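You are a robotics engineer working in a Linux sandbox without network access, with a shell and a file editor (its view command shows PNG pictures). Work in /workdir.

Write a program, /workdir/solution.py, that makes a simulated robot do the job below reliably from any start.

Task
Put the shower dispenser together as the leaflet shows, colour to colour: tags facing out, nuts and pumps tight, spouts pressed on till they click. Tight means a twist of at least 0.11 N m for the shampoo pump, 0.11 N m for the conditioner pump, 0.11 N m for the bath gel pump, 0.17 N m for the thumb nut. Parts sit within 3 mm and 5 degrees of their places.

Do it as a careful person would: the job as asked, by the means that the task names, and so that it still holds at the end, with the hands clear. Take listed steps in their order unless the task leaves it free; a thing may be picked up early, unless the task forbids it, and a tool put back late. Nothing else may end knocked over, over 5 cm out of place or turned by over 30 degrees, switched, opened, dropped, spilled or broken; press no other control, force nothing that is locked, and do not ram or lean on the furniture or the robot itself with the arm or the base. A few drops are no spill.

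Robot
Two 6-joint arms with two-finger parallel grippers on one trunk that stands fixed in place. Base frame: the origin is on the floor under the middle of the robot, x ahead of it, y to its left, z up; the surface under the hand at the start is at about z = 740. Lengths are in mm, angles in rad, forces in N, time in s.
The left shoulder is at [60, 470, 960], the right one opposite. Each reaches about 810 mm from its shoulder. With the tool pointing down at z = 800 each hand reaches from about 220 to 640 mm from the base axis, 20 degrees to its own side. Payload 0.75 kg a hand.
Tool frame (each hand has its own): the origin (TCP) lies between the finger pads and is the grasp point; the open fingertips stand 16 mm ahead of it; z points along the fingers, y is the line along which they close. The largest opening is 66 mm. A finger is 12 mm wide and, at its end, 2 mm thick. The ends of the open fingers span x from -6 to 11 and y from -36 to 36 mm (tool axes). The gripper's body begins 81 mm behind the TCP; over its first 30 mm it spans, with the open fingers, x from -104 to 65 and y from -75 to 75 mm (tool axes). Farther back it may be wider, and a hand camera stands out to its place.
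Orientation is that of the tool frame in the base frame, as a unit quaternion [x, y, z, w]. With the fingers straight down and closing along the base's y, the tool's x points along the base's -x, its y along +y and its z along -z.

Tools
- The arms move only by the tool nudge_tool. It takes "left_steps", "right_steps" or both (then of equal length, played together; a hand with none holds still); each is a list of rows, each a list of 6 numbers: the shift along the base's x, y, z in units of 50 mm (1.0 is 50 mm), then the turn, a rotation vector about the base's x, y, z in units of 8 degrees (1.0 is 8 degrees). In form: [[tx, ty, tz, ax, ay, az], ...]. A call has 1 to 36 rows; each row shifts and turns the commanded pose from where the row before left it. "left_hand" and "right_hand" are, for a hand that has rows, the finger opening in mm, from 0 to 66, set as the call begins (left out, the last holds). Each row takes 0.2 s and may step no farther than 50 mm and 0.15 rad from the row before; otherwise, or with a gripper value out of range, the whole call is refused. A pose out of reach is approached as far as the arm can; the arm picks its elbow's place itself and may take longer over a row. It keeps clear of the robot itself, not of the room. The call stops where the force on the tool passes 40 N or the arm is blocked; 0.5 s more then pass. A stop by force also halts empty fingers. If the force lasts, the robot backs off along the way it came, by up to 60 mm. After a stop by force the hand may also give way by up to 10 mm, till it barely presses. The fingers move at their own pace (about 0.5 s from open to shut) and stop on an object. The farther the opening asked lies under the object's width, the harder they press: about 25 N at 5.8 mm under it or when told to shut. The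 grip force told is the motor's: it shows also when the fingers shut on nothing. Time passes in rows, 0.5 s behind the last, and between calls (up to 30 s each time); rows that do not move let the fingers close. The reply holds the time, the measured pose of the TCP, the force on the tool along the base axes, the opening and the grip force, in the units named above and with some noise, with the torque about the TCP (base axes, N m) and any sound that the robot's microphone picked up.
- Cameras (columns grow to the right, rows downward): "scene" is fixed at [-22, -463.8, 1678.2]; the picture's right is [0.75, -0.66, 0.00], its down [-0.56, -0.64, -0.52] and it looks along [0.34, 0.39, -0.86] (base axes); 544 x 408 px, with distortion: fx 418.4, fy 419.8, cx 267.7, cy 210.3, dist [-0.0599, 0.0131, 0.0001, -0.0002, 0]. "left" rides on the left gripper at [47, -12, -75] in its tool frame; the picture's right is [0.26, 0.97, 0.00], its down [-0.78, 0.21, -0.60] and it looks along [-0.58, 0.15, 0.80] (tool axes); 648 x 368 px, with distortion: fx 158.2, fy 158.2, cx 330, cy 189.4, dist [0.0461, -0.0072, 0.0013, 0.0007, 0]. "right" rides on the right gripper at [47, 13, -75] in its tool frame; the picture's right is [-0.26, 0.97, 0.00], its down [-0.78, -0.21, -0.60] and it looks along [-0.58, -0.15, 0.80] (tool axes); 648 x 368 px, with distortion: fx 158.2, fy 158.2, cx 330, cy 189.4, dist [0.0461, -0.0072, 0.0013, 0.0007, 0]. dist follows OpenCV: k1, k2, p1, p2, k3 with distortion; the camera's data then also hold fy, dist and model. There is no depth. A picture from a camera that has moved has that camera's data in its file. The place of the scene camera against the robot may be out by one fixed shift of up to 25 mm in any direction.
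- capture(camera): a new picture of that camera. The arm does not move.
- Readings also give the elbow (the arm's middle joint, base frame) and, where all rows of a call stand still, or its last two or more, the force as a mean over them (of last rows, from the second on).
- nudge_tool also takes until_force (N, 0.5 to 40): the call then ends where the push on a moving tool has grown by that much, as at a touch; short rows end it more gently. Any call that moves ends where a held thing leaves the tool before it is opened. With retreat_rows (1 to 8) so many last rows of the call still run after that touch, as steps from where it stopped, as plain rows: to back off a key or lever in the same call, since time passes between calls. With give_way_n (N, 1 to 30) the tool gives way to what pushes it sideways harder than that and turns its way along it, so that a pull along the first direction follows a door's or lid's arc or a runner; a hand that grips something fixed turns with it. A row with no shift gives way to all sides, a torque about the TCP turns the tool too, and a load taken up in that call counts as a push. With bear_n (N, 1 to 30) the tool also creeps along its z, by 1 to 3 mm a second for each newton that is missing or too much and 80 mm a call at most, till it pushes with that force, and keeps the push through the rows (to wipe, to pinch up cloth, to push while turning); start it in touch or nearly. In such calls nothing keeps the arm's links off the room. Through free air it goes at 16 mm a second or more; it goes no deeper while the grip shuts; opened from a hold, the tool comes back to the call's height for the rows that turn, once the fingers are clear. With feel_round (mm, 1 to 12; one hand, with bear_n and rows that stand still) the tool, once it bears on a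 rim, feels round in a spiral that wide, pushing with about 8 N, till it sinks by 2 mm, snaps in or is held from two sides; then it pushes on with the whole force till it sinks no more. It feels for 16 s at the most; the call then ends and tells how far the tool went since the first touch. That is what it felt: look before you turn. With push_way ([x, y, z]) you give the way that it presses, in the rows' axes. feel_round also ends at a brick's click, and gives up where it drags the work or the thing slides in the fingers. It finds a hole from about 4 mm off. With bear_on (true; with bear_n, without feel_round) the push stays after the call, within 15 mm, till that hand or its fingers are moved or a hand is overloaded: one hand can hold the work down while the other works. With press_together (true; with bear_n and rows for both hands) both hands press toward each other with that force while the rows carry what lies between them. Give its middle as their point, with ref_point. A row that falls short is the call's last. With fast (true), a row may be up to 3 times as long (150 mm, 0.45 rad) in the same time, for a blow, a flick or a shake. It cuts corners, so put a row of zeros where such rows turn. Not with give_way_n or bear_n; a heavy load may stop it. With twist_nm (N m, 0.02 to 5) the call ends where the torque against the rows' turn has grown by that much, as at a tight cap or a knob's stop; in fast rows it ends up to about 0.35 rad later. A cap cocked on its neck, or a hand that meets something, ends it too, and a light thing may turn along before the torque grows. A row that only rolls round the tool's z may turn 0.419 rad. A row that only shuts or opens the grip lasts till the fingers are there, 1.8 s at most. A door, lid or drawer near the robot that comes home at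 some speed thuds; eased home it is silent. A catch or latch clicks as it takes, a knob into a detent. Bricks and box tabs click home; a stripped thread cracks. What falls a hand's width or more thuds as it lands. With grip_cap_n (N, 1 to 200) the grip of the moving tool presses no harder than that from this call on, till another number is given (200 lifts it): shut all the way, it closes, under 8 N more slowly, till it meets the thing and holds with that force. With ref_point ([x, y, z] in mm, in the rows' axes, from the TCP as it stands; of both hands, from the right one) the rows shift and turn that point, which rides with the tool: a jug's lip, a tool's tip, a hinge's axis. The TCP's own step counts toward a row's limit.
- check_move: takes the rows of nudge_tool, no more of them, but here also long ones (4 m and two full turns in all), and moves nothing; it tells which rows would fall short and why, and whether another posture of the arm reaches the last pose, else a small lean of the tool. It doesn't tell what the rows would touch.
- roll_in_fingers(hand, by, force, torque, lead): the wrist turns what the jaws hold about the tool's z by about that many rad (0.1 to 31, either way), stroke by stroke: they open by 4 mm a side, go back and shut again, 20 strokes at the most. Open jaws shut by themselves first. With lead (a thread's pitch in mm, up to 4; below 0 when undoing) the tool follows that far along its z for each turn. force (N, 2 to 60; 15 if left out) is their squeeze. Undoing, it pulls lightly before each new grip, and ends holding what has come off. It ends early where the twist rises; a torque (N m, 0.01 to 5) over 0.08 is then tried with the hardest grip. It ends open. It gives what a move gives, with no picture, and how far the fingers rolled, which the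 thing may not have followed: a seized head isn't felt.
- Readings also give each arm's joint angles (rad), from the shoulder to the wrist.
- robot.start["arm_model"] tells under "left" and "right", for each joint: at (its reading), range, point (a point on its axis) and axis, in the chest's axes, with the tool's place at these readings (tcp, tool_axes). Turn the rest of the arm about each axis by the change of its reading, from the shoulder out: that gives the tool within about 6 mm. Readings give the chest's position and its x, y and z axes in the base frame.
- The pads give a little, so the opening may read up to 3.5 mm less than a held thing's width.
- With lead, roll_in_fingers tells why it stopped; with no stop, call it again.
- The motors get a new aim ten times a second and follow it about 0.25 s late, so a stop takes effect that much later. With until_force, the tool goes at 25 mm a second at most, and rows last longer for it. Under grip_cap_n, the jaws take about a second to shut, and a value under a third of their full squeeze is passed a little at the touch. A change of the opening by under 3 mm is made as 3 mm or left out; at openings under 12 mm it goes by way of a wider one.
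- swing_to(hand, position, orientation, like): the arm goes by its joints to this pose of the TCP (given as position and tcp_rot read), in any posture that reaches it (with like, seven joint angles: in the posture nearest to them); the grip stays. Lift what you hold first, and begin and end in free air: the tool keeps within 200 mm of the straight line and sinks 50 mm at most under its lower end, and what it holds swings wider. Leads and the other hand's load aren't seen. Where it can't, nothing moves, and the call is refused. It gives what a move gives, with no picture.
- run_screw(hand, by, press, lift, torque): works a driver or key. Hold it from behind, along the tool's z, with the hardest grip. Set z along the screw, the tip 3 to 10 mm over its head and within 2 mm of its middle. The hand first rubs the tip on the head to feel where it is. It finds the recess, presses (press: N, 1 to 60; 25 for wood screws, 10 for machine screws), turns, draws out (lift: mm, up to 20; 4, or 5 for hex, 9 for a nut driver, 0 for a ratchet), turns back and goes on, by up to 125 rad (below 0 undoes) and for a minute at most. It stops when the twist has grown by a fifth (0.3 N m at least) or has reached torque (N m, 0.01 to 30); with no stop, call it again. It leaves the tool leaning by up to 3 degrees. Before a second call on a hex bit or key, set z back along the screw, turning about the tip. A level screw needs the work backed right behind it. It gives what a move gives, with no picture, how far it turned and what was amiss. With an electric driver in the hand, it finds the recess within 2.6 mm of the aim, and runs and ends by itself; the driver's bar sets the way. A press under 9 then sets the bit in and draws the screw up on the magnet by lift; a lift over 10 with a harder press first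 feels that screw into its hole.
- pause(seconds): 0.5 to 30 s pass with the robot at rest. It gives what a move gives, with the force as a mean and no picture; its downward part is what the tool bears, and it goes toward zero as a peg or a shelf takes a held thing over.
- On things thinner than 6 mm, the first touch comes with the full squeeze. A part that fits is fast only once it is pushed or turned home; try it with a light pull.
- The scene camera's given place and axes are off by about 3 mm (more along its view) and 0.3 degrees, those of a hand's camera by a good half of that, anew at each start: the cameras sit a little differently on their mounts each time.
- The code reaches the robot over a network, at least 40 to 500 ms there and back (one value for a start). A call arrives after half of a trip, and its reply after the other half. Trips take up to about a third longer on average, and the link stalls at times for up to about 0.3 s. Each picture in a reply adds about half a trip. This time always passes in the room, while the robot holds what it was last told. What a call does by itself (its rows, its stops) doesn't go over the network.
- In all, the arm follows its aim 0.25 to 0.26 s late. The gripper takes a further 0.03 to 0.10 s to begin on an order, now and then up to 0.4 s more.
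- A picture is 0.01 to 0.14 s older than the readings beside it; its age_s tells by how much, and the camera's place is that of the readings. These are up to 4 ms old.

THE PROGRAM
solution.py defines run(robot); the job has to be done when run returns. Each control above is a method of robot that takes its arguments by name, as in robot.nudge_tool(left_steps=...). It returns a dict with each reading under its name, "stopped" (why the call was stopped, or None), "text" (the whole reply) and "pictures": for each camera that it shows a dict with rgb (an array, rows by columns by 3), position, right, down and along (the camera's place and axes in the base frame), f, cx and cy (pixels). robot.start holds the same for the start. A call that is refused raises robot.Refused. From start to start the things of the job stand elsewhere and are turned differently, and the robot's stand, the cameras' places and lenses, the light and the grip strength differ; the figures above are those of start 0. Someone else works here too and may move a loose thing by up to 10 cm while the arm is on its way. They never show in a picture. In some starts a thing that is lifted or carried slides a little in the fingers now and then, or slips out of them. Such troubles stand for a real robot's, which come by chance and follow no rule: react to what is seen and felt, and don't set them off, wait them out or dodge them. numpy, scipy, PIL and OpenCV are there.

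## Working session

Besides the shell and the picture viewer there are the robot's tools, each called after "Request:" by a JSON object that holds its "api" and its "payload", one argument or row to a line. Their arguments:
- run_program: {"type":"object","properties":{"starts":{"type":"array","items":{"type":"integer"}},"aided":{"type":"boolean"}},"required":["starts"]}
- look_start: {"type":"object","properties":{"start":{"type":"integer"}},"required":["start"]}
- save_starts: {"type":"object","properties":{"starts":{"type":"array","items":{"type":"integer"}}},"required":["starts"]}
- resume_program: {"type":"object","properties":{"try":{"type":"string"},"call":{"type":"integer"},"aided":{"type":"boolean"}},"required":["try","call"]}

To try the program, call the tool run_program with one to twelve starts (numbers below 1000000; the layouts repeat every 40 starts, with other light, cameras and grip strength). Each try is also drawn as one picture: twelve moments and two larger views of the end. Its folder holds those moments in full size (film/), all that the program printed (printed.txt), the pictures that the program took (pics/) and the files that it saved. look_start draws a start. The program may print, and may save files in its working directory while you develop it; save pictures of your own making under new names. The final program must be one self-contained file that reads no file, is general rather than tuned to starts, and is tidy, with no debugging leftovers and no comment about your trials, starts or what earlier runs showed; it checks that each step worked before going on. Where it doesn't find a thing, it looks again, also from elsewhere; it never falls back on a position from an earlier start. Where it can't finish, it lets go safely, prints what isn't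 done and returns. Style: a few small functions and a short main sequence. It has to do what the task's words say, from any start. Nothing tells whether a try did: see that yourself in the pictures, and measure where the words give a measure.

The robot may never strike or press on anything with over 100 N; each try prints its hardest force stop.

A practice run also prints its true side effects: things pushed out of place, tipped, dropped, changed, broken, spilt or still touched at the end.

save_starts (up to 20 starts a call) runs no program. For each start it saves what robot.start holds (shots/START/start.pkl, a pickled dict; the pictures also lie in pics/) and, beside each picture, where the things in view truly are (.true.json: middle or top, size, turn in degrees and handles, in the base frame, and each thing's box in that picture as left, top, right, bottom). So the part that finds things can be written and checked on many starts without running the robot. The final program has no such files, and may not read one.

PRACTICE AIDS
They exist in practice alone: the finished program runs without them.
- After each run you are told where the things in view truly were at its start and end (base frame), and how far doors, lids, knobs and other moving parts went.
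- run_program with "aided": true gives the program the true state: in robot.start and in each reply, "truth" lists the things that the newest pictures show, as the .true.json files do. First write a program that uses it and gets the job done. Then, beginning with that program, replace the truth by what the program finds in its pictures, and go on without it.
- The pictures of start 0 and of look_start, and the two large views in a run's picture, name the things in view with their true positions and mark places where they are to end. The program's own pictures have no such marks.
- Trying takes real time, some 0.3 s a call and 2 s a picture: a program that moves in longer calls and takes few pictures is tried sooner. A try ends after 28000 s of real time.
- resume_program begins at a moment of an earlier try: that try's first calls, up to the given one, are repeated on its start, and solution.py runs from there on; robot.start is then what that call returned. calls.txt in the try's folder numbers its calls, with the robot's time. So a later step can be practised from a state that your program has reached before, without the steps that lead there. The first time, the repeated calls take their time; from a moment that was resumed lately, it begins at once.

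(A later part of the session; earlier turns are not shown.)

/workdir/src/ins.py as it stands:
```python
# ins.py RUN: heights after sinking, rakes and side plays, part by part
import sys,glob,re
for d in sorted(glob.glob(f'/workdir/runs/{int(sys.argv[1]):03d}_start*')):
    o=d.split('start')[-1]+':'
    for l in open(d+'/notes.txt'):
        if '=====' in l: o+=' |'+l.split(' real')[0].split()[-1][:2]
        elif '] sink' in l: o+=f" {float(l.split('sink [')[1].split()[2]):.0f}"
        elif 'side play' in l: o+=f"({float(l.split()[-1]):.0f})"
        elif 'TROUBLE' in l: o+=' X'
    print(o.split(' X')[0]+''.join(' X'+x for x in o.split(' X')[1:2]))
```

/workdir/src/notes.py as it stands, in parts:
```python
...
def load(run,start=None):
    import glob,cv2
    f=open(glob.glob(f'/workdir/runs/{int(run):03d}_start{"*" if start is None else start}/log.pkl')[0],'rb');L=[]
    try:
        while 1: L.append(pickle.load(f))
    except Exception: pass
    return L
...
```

```bash
cd /workdir/src; for f in exp.py notes.py hook2.py dry.py fake.py par.sh ed.py build.py ck.py top.py sm.py why.py; do echo "#### $f"; cat $f; done
```

```text
#### exp.py
import g_job,pickle,os,notes,json
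from g_job import *
def run(robot):
    cfg=json.load(open('/workdir/src/cfg.json'))
    if cfg.get('hook'): __import__(cfg['hook'])
    if robot.start['time']>1:
        bench,H=pickle.load(open(cfg['ck'],'rb'));bench.robot=robot;notes.STATE['n']=int(cfg['ck'].split('_')[-1][:-4])
        if H is not None: notes.STATE['H']=H
        for a in bench.arms: a.robot=robot
        try: g_job.assemble(bench)
        except Trouble as t: note('END',t)
        for a in bench.arms: park(bench,a)
    else: g_job.run(robot)
#### notes.py
import numpy as np,time
np.set_printoptions(precision=2,suppress=True,linewidth=200)
STATE=dict(f=None,t=0,n=0,pic=-1)
def note(*a):
    s=' '.join(f'{x:.2f}' if isinstance(x,(float,np.floating)) else str(x) for x in a)
    if STATE['f']: print(f"[{STATE['n']} t{STATE['t']:.0f} p{STATE['pic']}]",s,file=STATE['f'],flush=True)
    else: print(s)
import pickle
class Logged:
    """wraps the robot; every call and its reply go to log.pkl"""
    def __init__(s,robot):
        s._r=robot;s.start=robot.start;s.Refused=robot.Refused;s.f=open('log.pkl','wb');STATE['f']=open('notes.txt','w');s.truth={}
        s._keep('start',{},robot.start)
    def _keep(s,name,kw,r):
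        import cv2
        STATE['t']=r.get('time',STATE['t'])
        if name=='capture': STATE['pic']+=1
        out={k:v for k,v in r.items() if k not in('pictures','arm_model')}
        if name=='capture': out['pictures']={c:{**p,'rgb':cv2.imencode('.png',p['rgb'],[cv2.IMWRITE_PNG_COMPRESSION,1])[1]} for c,p in r['pictures'].items()}
        pickle.dump(dict(name=name,kw=kw,r=out,n=STATE['n'],extra=STATE.pop('extra',None)),s.f);s.f.flush()
        s.last=r
    def __getattr__(s,name):
        def call(**kw):
            r=getattr(s._r,name)(**kw);STATE['n']+=1;s._keep(name,kw,r);return r
        return call
def load(run,start=None):
    import glob,cv2
    f=open(glob.glob(f'/workdir/runs/{int(run):03d}_start{"*" if start is None else start}/log.pkl')[0],'rb');L=[]
    try:
        while 1: L.append(pickle.load(f))
    except Exception: pass
    return L
def pics(L):
    out=[];r=None
    for l in L:
        if 'time' in l['r'] and 'left_position' in l['r']: r=l['r']
        if l['name']=='capture': c=l['kw']['camera'];out.append(dict(cam=c,raw=l['r']['pictures'][c],r=r,truth=l['r'].get('truth'),n=l['n'],extra=l['extra']))
    return out
def pic(s):
    import cv2
    return {**s['raw'],'rgb':cv2.imdecode(s['raw']['rgb'],1)}
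OFF={'holder':(0,0,69),'refill':(0,0,69),'tag':(0,0,17),'plate':(0,0,3),'nut':(0,0,6),'pump':(0,0,-37),'spout':(0,-13,10)}
def compare(bench,thing,pose):
    """truth minus estimate, in the holder's frame"""
    from a_kin import apply,on_table,inv,DEG,yaw_of
    T=bench.robot.last.get('truth');T=T['things'] if isinstance(T,dict) else (T or [])
    for t in T:
        if t['name']=='dispenser holder': STATE['H']=on_table(*t['centre'][:2],t['yaw']*DEG)
    c=[t for t in T if t['name']==thing.name]
    if not c or 'H' not in STATE: return ''
    L=inv(bench.calibration.holder())@pose;e=apply(L,OFF[thing.name.split()[-1]]);t=min(c,key=lambda t:np.linalg.norm(apply(inv(STATE['H']),t['centre'])-e))
    return f"TRUE {(apply(inv(STATE['H']),t['centre'])-e).round(1)} yaw {(t['yaw']-(yaw_of(STATE['H'])+yaw_of(L))/DEG+180)%360-180:.0f} tilt {t['tilt']}"
def checkpoint(bench,part):
    r=bench.robot;bench.robot=None
    for a in bench.arms: a.robot=None
    pickle.dump((bench,STATE.get('H')),open(f"{'ck' if part else 'tk'}_{STATE['n']}.pkl",'wb'));bench.robot=r
    for a in bench.arms: a.robot=r
    if part: note('=====',part.name,'real',round(time.time()-T0))
T0=time.time()
def where(robot,name):
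    from a_kin import apply,inv
    T=robot.last.get('truth');T=T['things'] if isinstance(T,dict) else (T or [])
    return ' '.join(f"<{apply(inv(STATE['H']),t['centre']).round()} t{t['tilt']}>" for t in T if t['name']==name)
#### hook2.py
import g_job,os,notes
from g_job import *
def th(bench,n):
    T=bench.robot.last.get('truth');T=T['things'] if isinstance(T,dict) else (T or [])
    return [(t['centre'],t['yaw'],t['tilt']) for t in T if n in t['name']]
old=g_job.drag
def drag(bench,thing,hold,way):
    n=g_job.note;g_job.note=lambda *a:n(*a,th(bench,thing.name))
    try: old(bench,thing,hold,way);g_job.note('dragged',six_of(way[-1])/UNITS,six_of(bench.known() and thing.pose)/UNITS)
    finally: g_job.note=n
def assemble(bench):
    checkpoint(bench,bench.holder);make_room(bench)
    for p in bench.steps[4]:
        if p.pose is not None: lay_bare(bench,p)
g_job.assemble=assemble;g_job.drag=drag
#### dry.py
# dry.py layouts: runs the job's logic with the hands' work faked
from fake import *
import g_job,f_bench,time,traceback
out=[]
def follow(s,path,push=None,opening=None,**k):
    s.q=path[-1]
    if opening: s.opening=opening
Arm.follow=follow;Arm.look=lambda s:None;Arm.hold=lambda s,t,i=None:s.__dict__.update(held=t,in_hand=i)
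for n in('locate','read_tag','check_seat','check_holder','checkpoint'): setattr(g_job,n,lambda *a:None)
def nm(p): return p.name[0]+type(p).__name__[:2]
def pick_up(b,t,h): a=h.arm;a.q=above(h);a.opening=h.width-1.5;a.hold(t,inv(h.grip));t.pose=None;out.append(f' {nm(t)}{a.side[0].upper()}{"t"*(h.width==4)}{h.cost:.0f}')
def put_in(b,a,g):
    p=a.held;travel(b,a,a.joints(shift(*way_up(p,g,inv(a.in_hand),p.ledges))@g@inv(a.in_hand)));l=leaning(g@inv(a.in_hand))/1.2/DEG;p.seat=inv(b.calibration.holder())@g;a.hold(None)
    if l>25 and not isinstance(p,Pump): out.append(f'/{l:.0f}')
    elif out[-1][0]==' ' and out[-1][5:].isdigit() and int(out[-1][5:])<6: out.pop()
def put_down(b,a,s):
    p=a.held;travel(b,a,a.joints(shift(*way_up(p,s,inv(a.in_hand)))@shift(z=-SET_DOWN)@s@inv(a.in_hand)));p.pose=shift(z=-SET_DOWN)@s;a.hold(None);out.append('>')
def screw_tight(b,p):
    w=best_stroke(b.room(p),b.arms,p,b.calibration.holder()@p.place);p.seat=p.place
    if not w[0]: raise OutOfReach('turn')
    l=leaning(w[2])/1.2/DEG
    if l>13: out.append(f' [{nm(p)}{l:.0f}:{w[3]-w[4]:.1f}]')
def drag(b,t,h,way):
    travel(b,h.arm,above(h),min(66,h.width+WIDE));h.arm.q=h.arm.joints(shift(*h.way)@way[-1]@h.grip);t.pose=way[-1];g=six_of(way[-1])/UNITS;out.append(f' {t.name.upper()[:4]}({g[0]:.0f},{g[1]:.0f},{g[5]:.0f})')
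    if t is b.holder: b.calibration.loosen_holder(0,t.pose)
def install(b,p):
    try:
        g_job.bring(b,p)
        if p.thread: screw_tight(b,p)
    except Trouble as t:
        out.append(f' !!{t}');pickle.dump((b,None),open(f'/tmp/fail_{S}_{nm(p)}.pkl','wb'));b.waiting=[]
        for a in b.arms: a.hold(None);a.q=home(a)
    p.seat=p.place;p.done=True
for f in(pick_up,put_in,put_down,screw_tight,drag,install): setattr(g_job,f.__name__,f)
if __name__=='__main__':
  for S in map(int,sys.argv[1:]):
    notes.STATE['f']=open(f'/tmp/dry{S}.txt','w');b=bench_of(S,S//40);out.clear();t0=time.time()
    try: g_job.make_room(b)
    except Trouble as t: out.append(f' !!{t}');pickle.dump((b,None),open(f'/tmp/fail_{S}_room.pkl','wb'));b.waiting=[]
    out.append(' |');t1=time.time();pickle.dump((b,None),open(f'/tmp/room_{S}.pkl','wb'))
    for step in b.steps:
        while p:=next_part(b,step): install(b,p)
    print(S,''.join(out),' ;',round(t1-t0),round(time.time()-t1),flush=True)
#### fake.py
# a bench with the poses of a layout and the calibration of some run
from ck import *
from t_plan import layout
CK=[f for d in sorted(glob.glob('/workdir/runs/04[01]_start*')) for f in cks(d.split('/')[-1][:3],d.split('start')[-1])[:1]]
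def bench_of(s,k=0):
    old=pickle.load(open(CK[(s*7+k*3)%len(CK)],'rb'))[0];H,steps,th=layout(s%40)
    class R: pass
    init=Arm.__init__;Arm.__init__=lambda *a:None;b=Bench(None);Arm.__init__=init
    b.arms,b.calibration=old.arms,old.calibration
    for a in b.arms: a.q=home(a);a.parked=True;a.opening=66
    b.calibration.loosen_holder(0,H.pose);b.holder.seat=np.eye(4);P=[(t.name,t.pose) for t in th]
    for t in b.things[1:]:
        x=[p for p in P if p[0]==t.name.replace('plate rest','rest')][0];P=[p for p in P if p is not x];t.pose=x[1]
    b.known();return b
#### par.sh
#!/bin/bash
# par.sh script args...: runs the script on each arg, two at a time
export OMP_NUM_THREADS=1 OPENBLAS_NUM_THREADS=1
s=$1; shift; printf '%s\n' "$@" | xargs -P2 -n1 python3 /workdir/src/$s 2>&1 | tee /tmp/par_out | grep -v "^    " | sort -n -s | uniq
#### ed.py
def sub(f,a,b):
    s=open(f).read();assert a in s,(f,a);open(f,'w').write(s.replace(a,b))
def between(f,a,b,new):
    s=open(f).read();i=s.index(a);j=s.index(b,i+1) if b else len(s);open(f,'w').write(s[:i]+new+s[j:])
#### build.py
import re,sys,glob
out=[]
for f in sorted(glob.glob('/workdir/src/[a-h]_*.py')):
    out+= [l for l in open(f).read().split('\n') if not l.rstrip().endswith('# DEV')]+['']
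s='\n'.join(out)
s=re.sub(r'\n{4,}','\n\n\n',s).rstrip()+'\n'
open(sys.argv[1] if len(sys.argv)>1 else '/workdir/src/final.py','w').write(s)
compile(s,'x','exec');print(len(s.split('\n')),'lines')
#### ck.py
# helpers for checkpoints
from g_job import *
import pickle,glob,sys,notes
def cks(run,s): return sorted(glob.glob(f'/workdir/runs/{int(run):03d}_start{s}/ck_*.pkl'),key=lambda f:int(f.split('_')[-1][:-4]))
def ck(run,s,k=-1): return pickle.load(open(cks(run,s)[k],'rb'))[0]
def named(b,n): return [t for t in b.things if t.name==n][0]
if __name__=='__main__':
    from top import top,mont
    B=[ck(*a.split('_')) for a in sys.argv[1:]]
    mont([top(b.known(),.5) for b in B],2,'/workdir/view/a.png',1,True,sys.argv[1:])
#### top.py
from t_plan import *
from show import mont
def top(th,S=.52):
    im=np.full((int(650*S),int(1180*S),3),235,np.uint8)
    def px(p): return np.c_[(590-p[:,1])*S,(800-p[:,0])*S].astype(np.int32)
    for sh in SHOULDER.values(): cv2.circle(im,tuple(px(sh[None])[0].tolist()),int(590*S),(200,200,255),1)
    for t in th:
        if t.pose is None: continue
        col={'green':(0,160,0),'pink':(180,100,255),'yellow':(0,190,230),'slate':(60,60,60)}.get(t.model.material[0],(255,0,0) if isinstance(t,Nut) else (120,120,120))
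        for *b,r in t.solids:
            P=np.vstack([box(*b)+[r*np.cos(a),r*np.sin(a),0] for a in np.arange(12)*np.pi/6]);cv2.polylines(im,[cv2.convexHull(px(apply(t.pose,P)))],True,col,1)
    cv2.line(im,(0,int(632*S)),(999,int(632*S)),(0,0,0),1);return im
if __name__=='__main__': mont([top(layout(int(s))[2],.32) for s in sys.argv[1:]],4,'/workdir/view/a.png',1,True,sys.argv[1:])
#### sm.py
# sm.py RUN [-v]: one line a start, and its troubles
from data import *
import glob,re,os
PL={'tag':(CLIP,25),'refill':(ROW,77),'plate':(ROW,124.3),'nut':(ROW,133.2),'pump':(ROW,95),'spout':(ROW-13,168)}
def final(L,N=()):
    T={};screwed={};o=int(N[0][1:].split()[0]) if N and 'real' in N[0] else 0
    for l in N:
        if '=====' in l: part=l.split('===== ')[1].split(' real')[0]
        if 'screwed' in l and 'pump' in part: screwed[int(l[1:].split()[0])-o]=part
    for n_,l in enumerate(L):
        ts=tl(l['r'].get('truth'))
        for t in ts:
            if t['name']=='dispenser holder': H=on_table(*t['centre'][:2],t['yaw']*DEG);T.setdefault('H0',H);T['H']=H
        for t in ts:
            if 'H' in T and t['name'].split()[-1] in PL:
                c=apply(inv(T['H']),t['centre']);k=t['name']
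                if k=='thumb nut':
                    if c[2]<100: continue
                    k=('L' if c[0]<0 else 'R')+' nut'
                if n_ in screwed and k==screwed[n_]: T['s'+k]=(t['yaw']-yaw_of(T['H'])/DEG)-T[k.replace('pump','refill')][1] if 'pump' in k else 0
                T[k]=(c,(t['yaw']-yaw_of(T['H'])/DEG+180)%360-180,t['tilt'])
    out=[]
    for k in [f'{p} {n}' for n in('tag','refill','pump','spout') for p in COL]+['lock plate','L nut','R nut']:
        n=k.split()[-1];p=k[:-len(n)-1];x=BAY[COL[p]] if p in COL else {'lock':0,'L':-POST,'R':POST}[p]
        if k not in T: out.append(f'{p[0]}{n}?');continue
        c,y,t=T[k];d=c-(x,*PL[n]);m={'refill':90,'plate':180,'nut':1e-3,'pump':1e-3}.get(n,360);y=(y+m/2)%m-m/2
        if 's'+k in T:
            u=(T[k][1]-T[k.replace('pump','refill')][1]-T['s'+k]+180)%360-180
            if abs(u)>1.5: out.append(f'{p[0]}LOOSE{u:.0f}')
        if norm(d)>25: out.append(f'{p[0]}{n}!')
        elif norm(d)>2.6 or abs(y)>2.5 or t>2.5: out.append(f'{p[0]}{n}({d[0]:.0f},{d[1]:.0f},{d[2]:.0f};{y:.0f},{t})')
    if 'H' in T:
        g=gap(T['H0'],T['H'])/UNITS
        if norm(g)>4: out.append(f'H({g[0]:.0f},{g[1]:.0f};{g[5]:.0f})')
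    return out
if __name__=='__main__':
  for d in sorted(glob.glob(f'/workdir/runs/{int(sys.argv[1]):03d}_start*'),key=lambda d:int(d.split('start')[-1])):
    s=int(d.split('start')[-1]);N=open(d+'/notes.txt').read().split('\n');L=notes.load(sys.argv[1],s);t=max(l['r'].get('time',0) for l in L)
    f=final(L,N);bad=sum(x[-1] in'!?' for x in f)
    print(f'#{s}/{s%40} t{t:.0f} n{len(L)} stirs',sum('raked' in l for l in N),*([f'{bad} missing'] if bad>3 else []),*[x for x in f if bad<=3 or x[-1] not in '!?'])
    part=''
    for k,l in enumerate(N):
        if '=====' in l: part=l.split('===== ')[1].split(' real')[0]
        if 'TROUBLE' in l or 'END' in l or 'Error' in l: print('    ',part+':',re.sub(r'the (left|right) arm was stopped: stopped|; the commanded.*|TROUBLE ','',l)[:130],*(x.strip()[:90] for x in N[k-3:k] if 'Error' in l and 'File' in x))
    p=open(d+'/printed.txt').read().strip() if os.path.exists(d+'/printed.txt') else ''
    if p: print('     >>',p[:90])
#### why.py
from ck import *
import time
def why(b,p):
    room=b.room(p);G=b.calibration.holder()@p.place@shift(z=p.thread);t=time.time()
    tk=list(takes(room,all_holds(b.arms,p),p,p.pose));print(p.name,six_of(p.pose)/UNITS,'takes',len(tk),[(h.arm.side[0],h.width,round(h.cost,1)) for h in tk[:3]],'puts',[(h.arm.side[0],round(h.cost,1)) for h in islice(puts(room,all_holds(b.arms,p),p,G,p.ledges),3)],round(time.time()-t,1))
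    for c in transfers(room,b.arms,tk,p,G):
        a=c.arm;load=load_points(p,inv(c.grip));t=time.time()
        print('  ',a.side,c.width,round(c.cost,1),c.pose[:3,3].round(),'way',c.then.way.round(),'free',[round(room.clearance(a,q,c.width,load),1) for q in(above(c.then),above(c))],bool(route(room,a,above(c.then),above(c),c.width,p,inv(c.grip))),bool(route(b.room(),a,a.q,above(c.then),c.width+WIDE)),round(time.time()-t,1))
if __name__=='__main__':
    for s,n in((61,'conditioner pump'),(79,'shampoo pump'),(75,'shampoo tag')):
        b=ck(40,s);why(b,named(b,n))
    b=ck(40,61);a=b.arms[1];room=b.room();t=time.time()
    for _ in range(200): room.clearance(a,a.q,30)
    print((time.time()-t)/200)
```

```bash
cd /workdir/src; head -12 ../runs/042_start6/notes.txt | cut -c1-200; cat data.py replay.py mkfound.py t_plan.py show.py tr.py ins.py | head -150; python3 - <<'E'
import notes
L=notes.load(42,6)
T=L[0]['r']['truth']; T=T['things'] if isinstance(T,dict) else T
for t in T: print(t['name'],t['centre'],t['yaw'],t.get('tilt'))
E
```

```text
[3 t8 p0] sight holder 0.96 617 [474.15 -39.68 725.92  -0.28   0.31 -81.6 ]
[5 t14 p1] learn 0.69 262 before [-1.65 -1.24 -2.09 -0.06  0.03 -0.11] holder [474.15 -39.68 -81.61]
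[5 t14 p1] sight holder 0.56 513 [490.86  21.59 746.     2.65  -3.7  -85.41]
[5 t14 p1] learn 0.56 513 before [-0.04 -0.42 -6.09 -4.15  0.77 -0.06] holder [468.72  26.37 -84.73]
[7 t20 p2] learn 0.79 292 before [-0.68 -0.2   1.56 -0.07  0.08 -0.12] holder [469.09  25.89 -84.69]
[7 t20 p2] learn 0.53 580 before [ 1.17  0.81  0.28 -0.96  0.13  0.13] holder [464.96  26.88 -83.39]
[9 t23 p3] learn 0.83 309 before [-0.25 -0.31  0.94 -0.08  0.05 -0.14] holder [465.07  26.74 -83.46]
[9 t23 p3] learn 0.55 578 before [-0.03  1.57 -2.6  -0.81 -0.74  0.06] holder [463.    25.92 -83.15]
[11 t26 p4] learn 0.72 271 before [-0.52  0.71  1.78  0.1   0.29 -0.04] holder [463.36  25.82 -83.09]
[11 t26 p4] learn 0.52 466 before [ 0.26  0.25  0.44  0.08 -0.55 -0.04] holder [463.34  25.12 -83.11]
[13 t29 p5] learn 0.80 295 before [ 0.19  0.01  0.1  -0.11 -0.   -0.05] holder [463.29  25.17 -83.08]
[13 t29 p5] learn 0.61 517 before [-0.36  0.7   0.48 -0.2  -0.01 -0.14] holder [462.63  25.21 -82.89]
import sys; sys.path.insert(0,'/workdir/dev')
from e_plan import *
import notes,pickle
COL={'shampoo':'green','conditioner':'pink','bath gel':'yellow'}
OTHER={}
def tl(t): return t['things'] if isinstance(t,dict) else (t or [])
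def true_pose(t):
    k=t['name'].split()[-1];o={'holder':shift(z=-69),'refill':shift(z=-69),'tag':shift(z=-17),'plate':shift(z=-3),'nut':shift(z=-6),'pump':shift(z=37),'spout':shift(0,13,-10),'stand':shift(z=-60)}[k]
    return shift(*t['centre'])@turn(2,t['yaw']*DEG)@turn(0,t['tilt']*DEG*(t['tilt']>20))@o
@lru_cache(None)
def true_model(name):
    k=name.split()[-1];c=COL.get(name[:-len(k)-1]);f=globals()[k+'_shape'];return Model(f(c) if c else f(),2.5 if k=='holder' else 1.2)
class FakeArm:
    def __init__(s,side,cal): s.side=side;s.calibration=cal
def jq(side,r): return np.delete(r[side+"_joint angles"],2)*([1]*6 if side=="right" else [-1,1,1,-1,1,-1])
def load(run,start,upto=None):
    S=notes.pics(notes.load(run,start))[:upto];cal=Calibration();arms={s:FakeArm(s,cal) for s in('left','right')};P=[];T={}
    for s in S:
        p=Picture(notes.pic(s));p.cam=s['cam'];p.r=s['r'];P.append(p);p.truth=tl(s['truth'])
        for t in p.truth:
            if t['name'].split()[-1] in('holder','refill','tag','plate','nut','pump','spout'): T[(t['name'],*t['centre'])]=t
            elif t['name'] not in OTHER: OTHER[t['name']]=t
    for side,a in arms.items():
        m=[inv(forward(side,jq(side,p.r)))@p.given for p in P if p.cam==side]
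        if m: a.mount=moved(m[0],np.median([gap(m[0],x) for x in m],0))
    for p in P:
        if p.cam!='scene':
            p.arm=arms[p.cam];p.q=inverse(p.cam,p.given@inv(p.arm.mount));p.opening=p.r[p.cam+'_gripper_width'];p.screens=[(fingers(round(p.opening)),inv(p.arm.mount))]
    return P,list(T.values()),cal,arms
def calibrated(run,start):
    P,T,cal,arms=load(run,start);import os;f=f'/workdir/view/cal_{run}_{start}.npy'
    if os.path.exists(f): cal.x=np.load(f)
    else:
        H=true_pose([t for t in T if 'holder' in t['name']][0]);cal.loosen_holder(.5,H)
        for side,a in arms.items():
            ps=[p for p in P if p.cam==side]
            for p in (ps[0],ps[5],ps[6],ps[7]):
                fit=Fit([(p,np.eye(4),[])],fingers(round(p.opening)),inv(cal.mount(a)),[1.5]*3+[.003]*3,(10,6,4,3,2));cal.learn(lambda x:inv(cal.mount(a,x)),fit)
            for k,p in enumerate(ps[6:]+ps[:6]):
                p.screens=[(fingers(round(p.opening)),inv(cal.mount(a)))];ex=lambda x:inv(cal.camera(p,x))@cal.holder(x);wide=k<3
                fit=max((Fit([(p,np.eye(4),None)],HOLDER,ex(None)@shift(dx,dy),[10,10,10,.06,.06,.06],(10,8,6,4,3,2) if wide else (6,4,3,2)) for dx,dy in ([(0,0),(12,0),(-12,0),(0,12),(0,-12)] if wide else [(0,0)])),key=lambda f:f.share)
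                if fit.share>.55 and fit.count>100: cal.learn(ex,fit)
                else: note('bad',fit.share,fit.count)
        np.save(f,cal.x)
    for p in P:
        if p.cam!='scene': p.pose=cal.camera(p);p.screens=[(fingers(round(p.opening)),inv(cal.mount(p.arm)))]
        else: p.pose=p.given
    return P,T,cal,arms
STARTS=[31,18,1,9,23,26,29,34,38,14,20,22]
if __name__=='__main__':
    for s in STARTS:
        notes.STATE['f']=open(f'/tmp/cal{s}.txt','w');P,T,cal,arms=calibrated(30,s)
        for side in arms: x=cal.state(side);print(s,x[0]/DEG,x[1,1:5]/DEG,x[2]/UNITS,x[3]/UNITS)
# replay.py RUN START...: runs the program against the logged replies and keeps the inputs of the close looks
import sys,pickle,json,glob,notes,g_job,f_bench,cv2
from g_job import *
class Fake:
    Refused=RuntimeError
    def __init__(s,L,start): s.L=L;s.k=0;s.start=start;s.last=L[0]['r'];s.pic=-1
    def __getattr__(s,name):
        def call(**kw):
            s.k+=1;l=s.L[s.k];assert l['name']==name,(s.k,name);r=dict(l['r']);s.last=r
            if name=='capture': s.pic+=1;r['pictures']={c:{**p,'rgb':cv2.imdecode(p['rgb'],1)} for c,p in r['pictures'].items()}
            return r
        return call
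g_job.checkpoint=lambda *a:None
sg=g_job.study_grip
def study_grip(bench,arm):
    prior=arm.in_hand;p=sg(bench,arm)
    OUT.append(dict(pic=bench.robot.pic,name=arm.held.name,prior=prior,post=arm.in_hand,mount=bench.calibration.mount(arm),opening=arm.opening,tool=arm.tool(),holder=bench.calibration.holder(),H=notes.STATE.get('H')));return p
g_job.study_grip=study_grip
run=int(sys.argv[1])
for s in sys.argv[2:]:
    L=notes.load(run,s);d=f'/workdir/runs/{run:03d}_start{s}';st=dict(L[0]['r']);OUT=[];notes.STATE['f']=open('/tmp/rp'+s,'w')
    st['pictures']={c:{**json.load(open(f'{d}/pics/000_{c}.json')),'rgb':cv2.imread(f'{d}/pics/000_{c}.png')} for c in('left','right')}
    try: g_job.run(Fake(L,st))
    except Exception as e: print(s,'ended',repr(e))
    with open(d+'/grips.pkl','wb') as f:
        for o in OUT: pickle.dump(o,f)
    print(s,len(OUT))
from ck import *
import os
sys.path.insert(0,'/workdir/dev');import survey
for d in sorted(glob.glob('/workdir/runs/0[34][0-9]_start*')):
    r=int(d.split('/')[-1][:3]);s=int(d.split('start')[-1])
    if r<39 or not cks(r,s): continue
    b=ck(r,s,0);T=survey.things(s%40);h=[t for t in T if 'holder' in t['name']][0]
    C=on_table(*h['centre'][:2],h['yaw']*DEG)@inv(b.calibration.holder());b.known()
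    F=[(t.name,None if t.pose is None else C@t.pose) for t in b.things];miss=[n for n,p in F if p is None]
    if miss: print(r,s,miss)
    pickle.dump(F,open(f'/workdir/view/found_{s%40}.pkl','wb'))
print([s for s in range(40) if not os.path.exists(f'/workdir/view/found_{s}.pkl')])
from data import *
import survey,time,os
NAME={v:k for k,v in COL.items()}
class PA(Arm):
    def __init__(s,side,cal): s.side=side;s.calibration=cal;s.q=home(s)
def parts():
    def three(K,y,z): return [K(NAME[c]+' '+K.__name__.lower(),shift(x,y,z),c) for c,x in BAY.items()]
    return [three(Tag,CLIP,8),three(Refill,ROW,8),[Plate('lock plate',shift(0,ROW,121.5))],[Nut('thumb nut',shift(x,ROW,127.5)) for x in(-POST,POST)],three(Pump,ROW,132),three(Spout,ROW,158)]
def layout(s):
    T=survey.things(s);steps=parts();P=sum(steps,[]);H=Holder('dispenser holder');th=[H,*P,PlateRest('rest'),TagStand('tag stand'),PumpStand('pump stand'),Leaflet('leaflet'),Roll('roll')]
    f=f'/workdir/view/found_{s}.pkl';F=pickle.load(open(f,'rb')) if os.path.exists(f) else []
    for t in th:
        c=[x for x in T if x['name']==t.name];g=[x for x in F if x[0]==t.name and x[1] is not None]
        if g and (isinstance(t,(Pump,Fixture)) or not c): t.pose=g[0][1]
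        elif c:
            t.pose=true_pose(c[0]);T.remove(c[0])
            if isinstance(t,Pump): t.pose=shift(*c[0]['centre'])@turn(2,(c[0]['yaw']-90)*DEG)@turn(1,c[0]['tilt']*DEG)@shift(z=37)
    th[-5].pose=P[6].pose@shift(z=-12)
    return H,steps,th
def RM(th,but=None): return Room({t:t.pose for t in th if t.pose is not None and t is not but})
if __name__=='__main__':
  notes.STATE['f']=open('/tmp/tp_notes'+sys.argv[1],'w')
  for s in map(int,sys.argv[1:]):
    H,steps,th=layout(s);cal=Calibration();arms=[PA(x,cal) for x in SHOULDER];out=[];t0=time.time();H0=H.pose;note('start',s)
    for k in range(3):
        b=best_pull(arms,steps,{t:t.pose for t in th if t.pose is not None},H)
        if b is None: break
        H.pose=b[1];g=gap(H0,H.pose)/UNITS;out.append(f'PULL({g[0]:.0f},{g[1]:.0f},{g[5]:.0f})')
    t1=time.time()
    for step in steps:
        side=SHOULDER['left' if isinstance(step[0],(Tag,Refill,Plate)) else 'right']
        for p in sorted(step,key=lambda p:-norm((H.pose@p.place)[:3,3]-side)):
            G=H.pose@p.place@shift(z=p.thread);o=type(p).__name__[:2]
            for k in range(3):
                if p.pose is None: o+='?';break
                room=RM(th,p);tk=list(takes(room,all_holds(arms,p),p,p.pose));m=None
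                for c in transfers(room,arms,tk,p,G):
                    a=c.arm;q1=a.joints(shift(*c.then.way)@c.then.pose@c.grip);direct=norm((c.pose-G)[:3,3])<1;q2=a.joints(shift(*c.way)@c.pose@c.grip)
                    if not route(RM(th),a,a.q,q1,min(66,c.width+WIDE)): o+='a'
                    elif not route(room,a,q1,q2,c.width,p,inv(c.grip)): o+='b'
                    else: m=c;break
                if m is None:
                    o+=f'!FAIL({p.name[:4]} {p.pose[0,3]:.0f},{p.pose[1,3]:.0f} takes {len(tk)} free {len(list(takes(RM([t for t in th if t.place is None]),all_holds(arms,p),p,p.pose)))} puts {len(list(islice(puts(room,all_holds(arms,p),p,G,p.ledges),3)))})';break
                o+=f"{a.side[0].upper()}{m.cost:.0f}";[setattr(x,'q',home(x)) for x in arms];a.q=q2;p.pose=m.pose
                if direct: break
                p.pose=shift(z=-SET_DOWN)@min((m.pose@x for x in p.alike),key=lambda x:x[2,0].round(3));o+='>'
            p.pose=H.pose@p.place
            if p.thread:
                b=best_stroke(RM(th,p),arms,p,p.pose);o+=f'[{180-tilt_of(b[2])/DEG:.0f}:{b[3]-b[4]:.1f}]'.replace('[0:5.5]','') if b[0] else '[FAIL]'
            out+=[o]*(len(o)>4)
    print(s,*out,round(t1-t0),round(time.time()-t1),flush=True)
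import sys; sys.path.insert(0,'/workdir/dev')
from c_vision import *
from mont import mont
import notes
def draw(p,items,scale=2,gamma=.7,rgb=None):
    im=cv2.resize((255*((p.rgb if rgb is None else rgb)[...,::-1]/255)**gamma).astype(np.uint8),None,fx=scale,fy=scale,interpolation=cv2.INTER_CUBIC)
    for it in items:
dispenser holder [489.0, -42.0, 809.0] -82.0 0
shampoo refill [544.0, 252.0, 809.0] 44.0 0
shampoo tag [439.0, 319.0, 762.0] -97.0 0
conditioner refill [582.0, 372.0, 809.0] 53.0 0
conditioner tag [418.0, 164.0, 762.0] -97.0 0
bath gel refill [462.0, 468.0, 809.0] -77.0 0
bath gel tag [429.0, 241.0, 762.0] -97.0 0
lock plate [347.0, 250.0, 755.0] -88.0 0
shampoo pump [614.0, -318.0, 751.0] -37.0 83
shampoo spout [383.0, -452.0, 750.0] 57.0 0
conditioner pump [280.0, -107.0, 749.0] 83.0 81
conditioner spout [297.0, -305.0, 750.0] 13.0 0
bath gel pump [355.0, -314.0, 751.0] 44.0 83
bath gel spout [557.0, -456.0, 750.0] 80.0 0
thumb nut [363.0, -248.0, 746.0] -57.0 0
thumb nut [699.0, -221.0, 746.0] -105.0 0
```

```bash
cd /workdir/src; grep -h "screwed" ../runs/04[01]_*/notes.txt | awk '{printf "%s ", $5}'; echo; cat ins.py; python3 ins.py 41 | cut -c1-260 | head -40
```

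```text
6.08 6.06 1.99 6.09 6.04 6.08 2.00 2.01 2.06 6.21 6.04 2.00 2.50 2.02 6.10 6.07 
# ins.py RUN: heights after sinking, rakes and side plays, part by part
import sys,glob,re
for d in sorted(glob.glob(f'/workdir/runs/{int(sys.argv[1]):03d}_start*')):
    o=d.split('start')[-1]+':'
    for l in open(d+'/notes.txt'):
        if '=====' in l: o+=' |'+l.split(' real')[0].split()[-1][:2]
        elif '] sink' in l: o+=f" {float(l.split('sink [')[1].split()[2]):.0f}"
        elif 'side play' in l: o+=f"({float(l.split()[-1]):.0f})"
        elif 'TROUBLE' in l: o+=' X'
    print(o.split(' X')[0]+''.join(' X'+x for x in o.split(' X')[1:2]))
47: |ho
51: |ho
53: |ho
55: |ho
57: |ho
65: |ho
70: |ho
73: |ho
80: |ho
99: |ho
```

```bash
cd /workdir/src; python3 ins.py 40 | cut -c1-300; python3 ins.py 39 | cut -c1-300; grep -h "sight holder" ../runs/0[34][0-9]_*/notes.txt | grep -v " p0\]" | awk '{printf "%s ", $6}'; ls /workdir/start0/pics; cat show.py | tail -12
```

```text
59:
61: |ta 2(2) |ta 1(2) |ta 2(2) |re 1(2) |re -0(2) |re 18 0(1) |pl 25 18 9 9 4(2) |nu -0(1) |nu 2(0) |pu 74 5(1) |pu X
64: |ta 1(1) |ta 1(1) |ta 2(2) |re 1(1) |re 0(2) |re 10 1(3) |pl 25 0(1) |nu 4(11) 4(8) -1(1) |nu 2(2) X -5
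67: |ta 13 4(2) |ta 14 7 1(1) |ta 1(2) |re 2(2) |re -0(2) |re 3(3) |pl 1(3) |nu 5(1) X
68: |ta 1(1) |ta 1(2) |ta 1(2) |re 1(2) |re 1(2) |re -1(3) |pl 9 1(2) |nu 8 3(0) |nu -0(0) |pu 79 8 8 7 -1(-0) |pu 79 11 11 10 5(3) |pu 75 10 9 9 3(4) |sp 11 2 |sp 11 2 |sp 2
72: |ta 14 13 9 0(2) |ta -3(2) |ta 12 1(1) |re 16 1(2) |re 7(3) |re 1(3) |pl 10 -0(0) |nu 1(10) -5 X 1(0)
75: |ta X
76: |ta 0(1) |ta 2(2) |ta 0(2) |re 2(1) |re X 0(3) |re 18 12 0(2) |pl 1(3) |nu 0(0) |nu 0(0) |pu 105 73 7(5) |pu 81 0(3) |pu 77 9 9 2(2) |sp 10 2 |sp -4 |sp -1
77: |ta 14 -0(2) |ta X
79: |ta 1(2) |ta 1(2) |ta 2(1) |re X 20 0(2) |re 21 1(2) |re 19 1(1) |pl 5(3) |nu 4(6) 4(8) -1(1) |nu 4(10) -2(0) |pu
12: |ta -1(2) |ta 15 1(2) |ta 18 4(1) |re 19 1(3) |re 18 1(3) |re 18 5(3) |pl 25 26 26 1(2) |nu 4(28) -6(27) 4(27) -5(2) X
16: |ta -0(2) |ta 0(2) |ta 1(1) |re 8 1(2) |re 0(3) |re 13 0(3) |pl 19 1(2) |nu 4(11) -1(0) |nu 0(1) |pu 75 8 0(2) |pu 80 7 -0(2) |pu 81 10 11 10 10 10 10 X 73 32 32 31 7 7
42: |ta -0(3) |ta 1(1) |ta 2(2) |re 1(4) |re 19 0(2) |re 18 -0(3) |pl 0(2) |nu 7 2(1) |nu 1(1) |pu 78 9 9 1(3) |pu 77 10 2(3) |pu 78 8 8 0(3) |sp 10 10 1(6) 1(5) |sp 9 1(6) 1(7) 1(7) 1(7) 1(7) X 1(6) 1(6) 1(5) 1(6) 1(6) 0(5)
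43: |ta -0(2) |ta 0(2) |ta 1(1) |re -0(4) |re 1(3) |re 0(3) |pl 25 1(2) |nu 4(9) -0(0) |nu 1(0) |pu 77 9 1(1) |pu 80 9 2(1) |pu 80 10 10 3(1) |sp 10 10 10 10 10 10 X 10 10 2(6) 2(8) 1(8) 2(7)
46: |ta -1(2) |ta 0(2) |ta 13 2(3) |re 16 16 16 16 16 16 X 17 17 16 16 16 17
48: |ta 1(2) |ta 1(2) |ta 1(2) |re 13 1(2) |re 0(2) |re 0(3) |pl 25 18 1(2) |nu 1(1) |nu 1(0) |pu 80 11 11 11 4(3) |pu 81 6(7) 6(10) 6(8) -1(2) |pu 79 11 11 10 5(5) |sp 3(8) 3(9) 3(8) 3(8) 3(7) 3(5) |sp 11 2(7) 2(7) X 11 2(7) 2(8)
84: |ta -0(2) |ta 0(2) |ta 1(2) |re 1(4) |re 1(2) |re 0(3) |pl 1(1) |nu 1(0) |nu 1(0) |pu 75 10 3(2) |pu X
90: |ta 1(2) |ta 1(2) |ta 2(2) |re 19 -0(3) |re 0(2) |re 0(3) |pl 0(3) |nu -2(-0) |nu X 3(0) |pu 76 13 5(2) |pu 81 8 8 0(3) |pu 81 10 9 2(2) |sp 2(6) 2(3) |sp 1(7) 2(5) 1(7) 0(5) 0(8) 1(8)
0.94 0.84 0.91 0.97 0.96 0.88 0.91 0.95 0.90 0.84 0.92 0.96 0.93 0.87 0.91 0.94 0.89 0.89 0.91 0.89 0.90 0.90 0.92 0.95 0.91 0.92 0.91 0.88 0.97 0.91 0.94 0.96 0.97 0.93 0.93 0.98 0.88 0.46 0.90 0.93 0.92 0.95 0.95 0.56 0.80 000_left.json
000_left.png
000_right.json
000_right.png
000_scene.json
000_scene.png
import notes
def draw(p,items,scale=2,gamma=.7,rgb=None):
    im=cv2.resize((255*((p.rgb if rgb is None else rgb)[...,::-1]/255)**gamma).astype(np.uint8),None,fx=scale,fy=scale,interpolation=cv2.INTER_CUBIC)
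    for it in items:
        model,M=it[:2];col=it[2] if len(it)>2 else (0,0,255)
        _,uv,_,_=visible_outline(p,model,M,it[3] if len(it)>3 else None)
        for u,v in (uv+.5)*scale: im[int(v),int(u)]=col
    return im
if __name__=='__main__':
    # show.py RUN[_START] cols scale ids
    a=sys.argv;rs=a[1].split('_');P=notes.pics(notes.load(*rs));ids=[int(i) for i in a[4:]]
    mont([(255*(notes.pic(P[i])['rgb'][...,::-1]/255)**.8).astype(np.uint8) for i in ids],int(a[2]),'/workdir/view/a.png',float(a[3]),True,[str(i) for i in ids])
```

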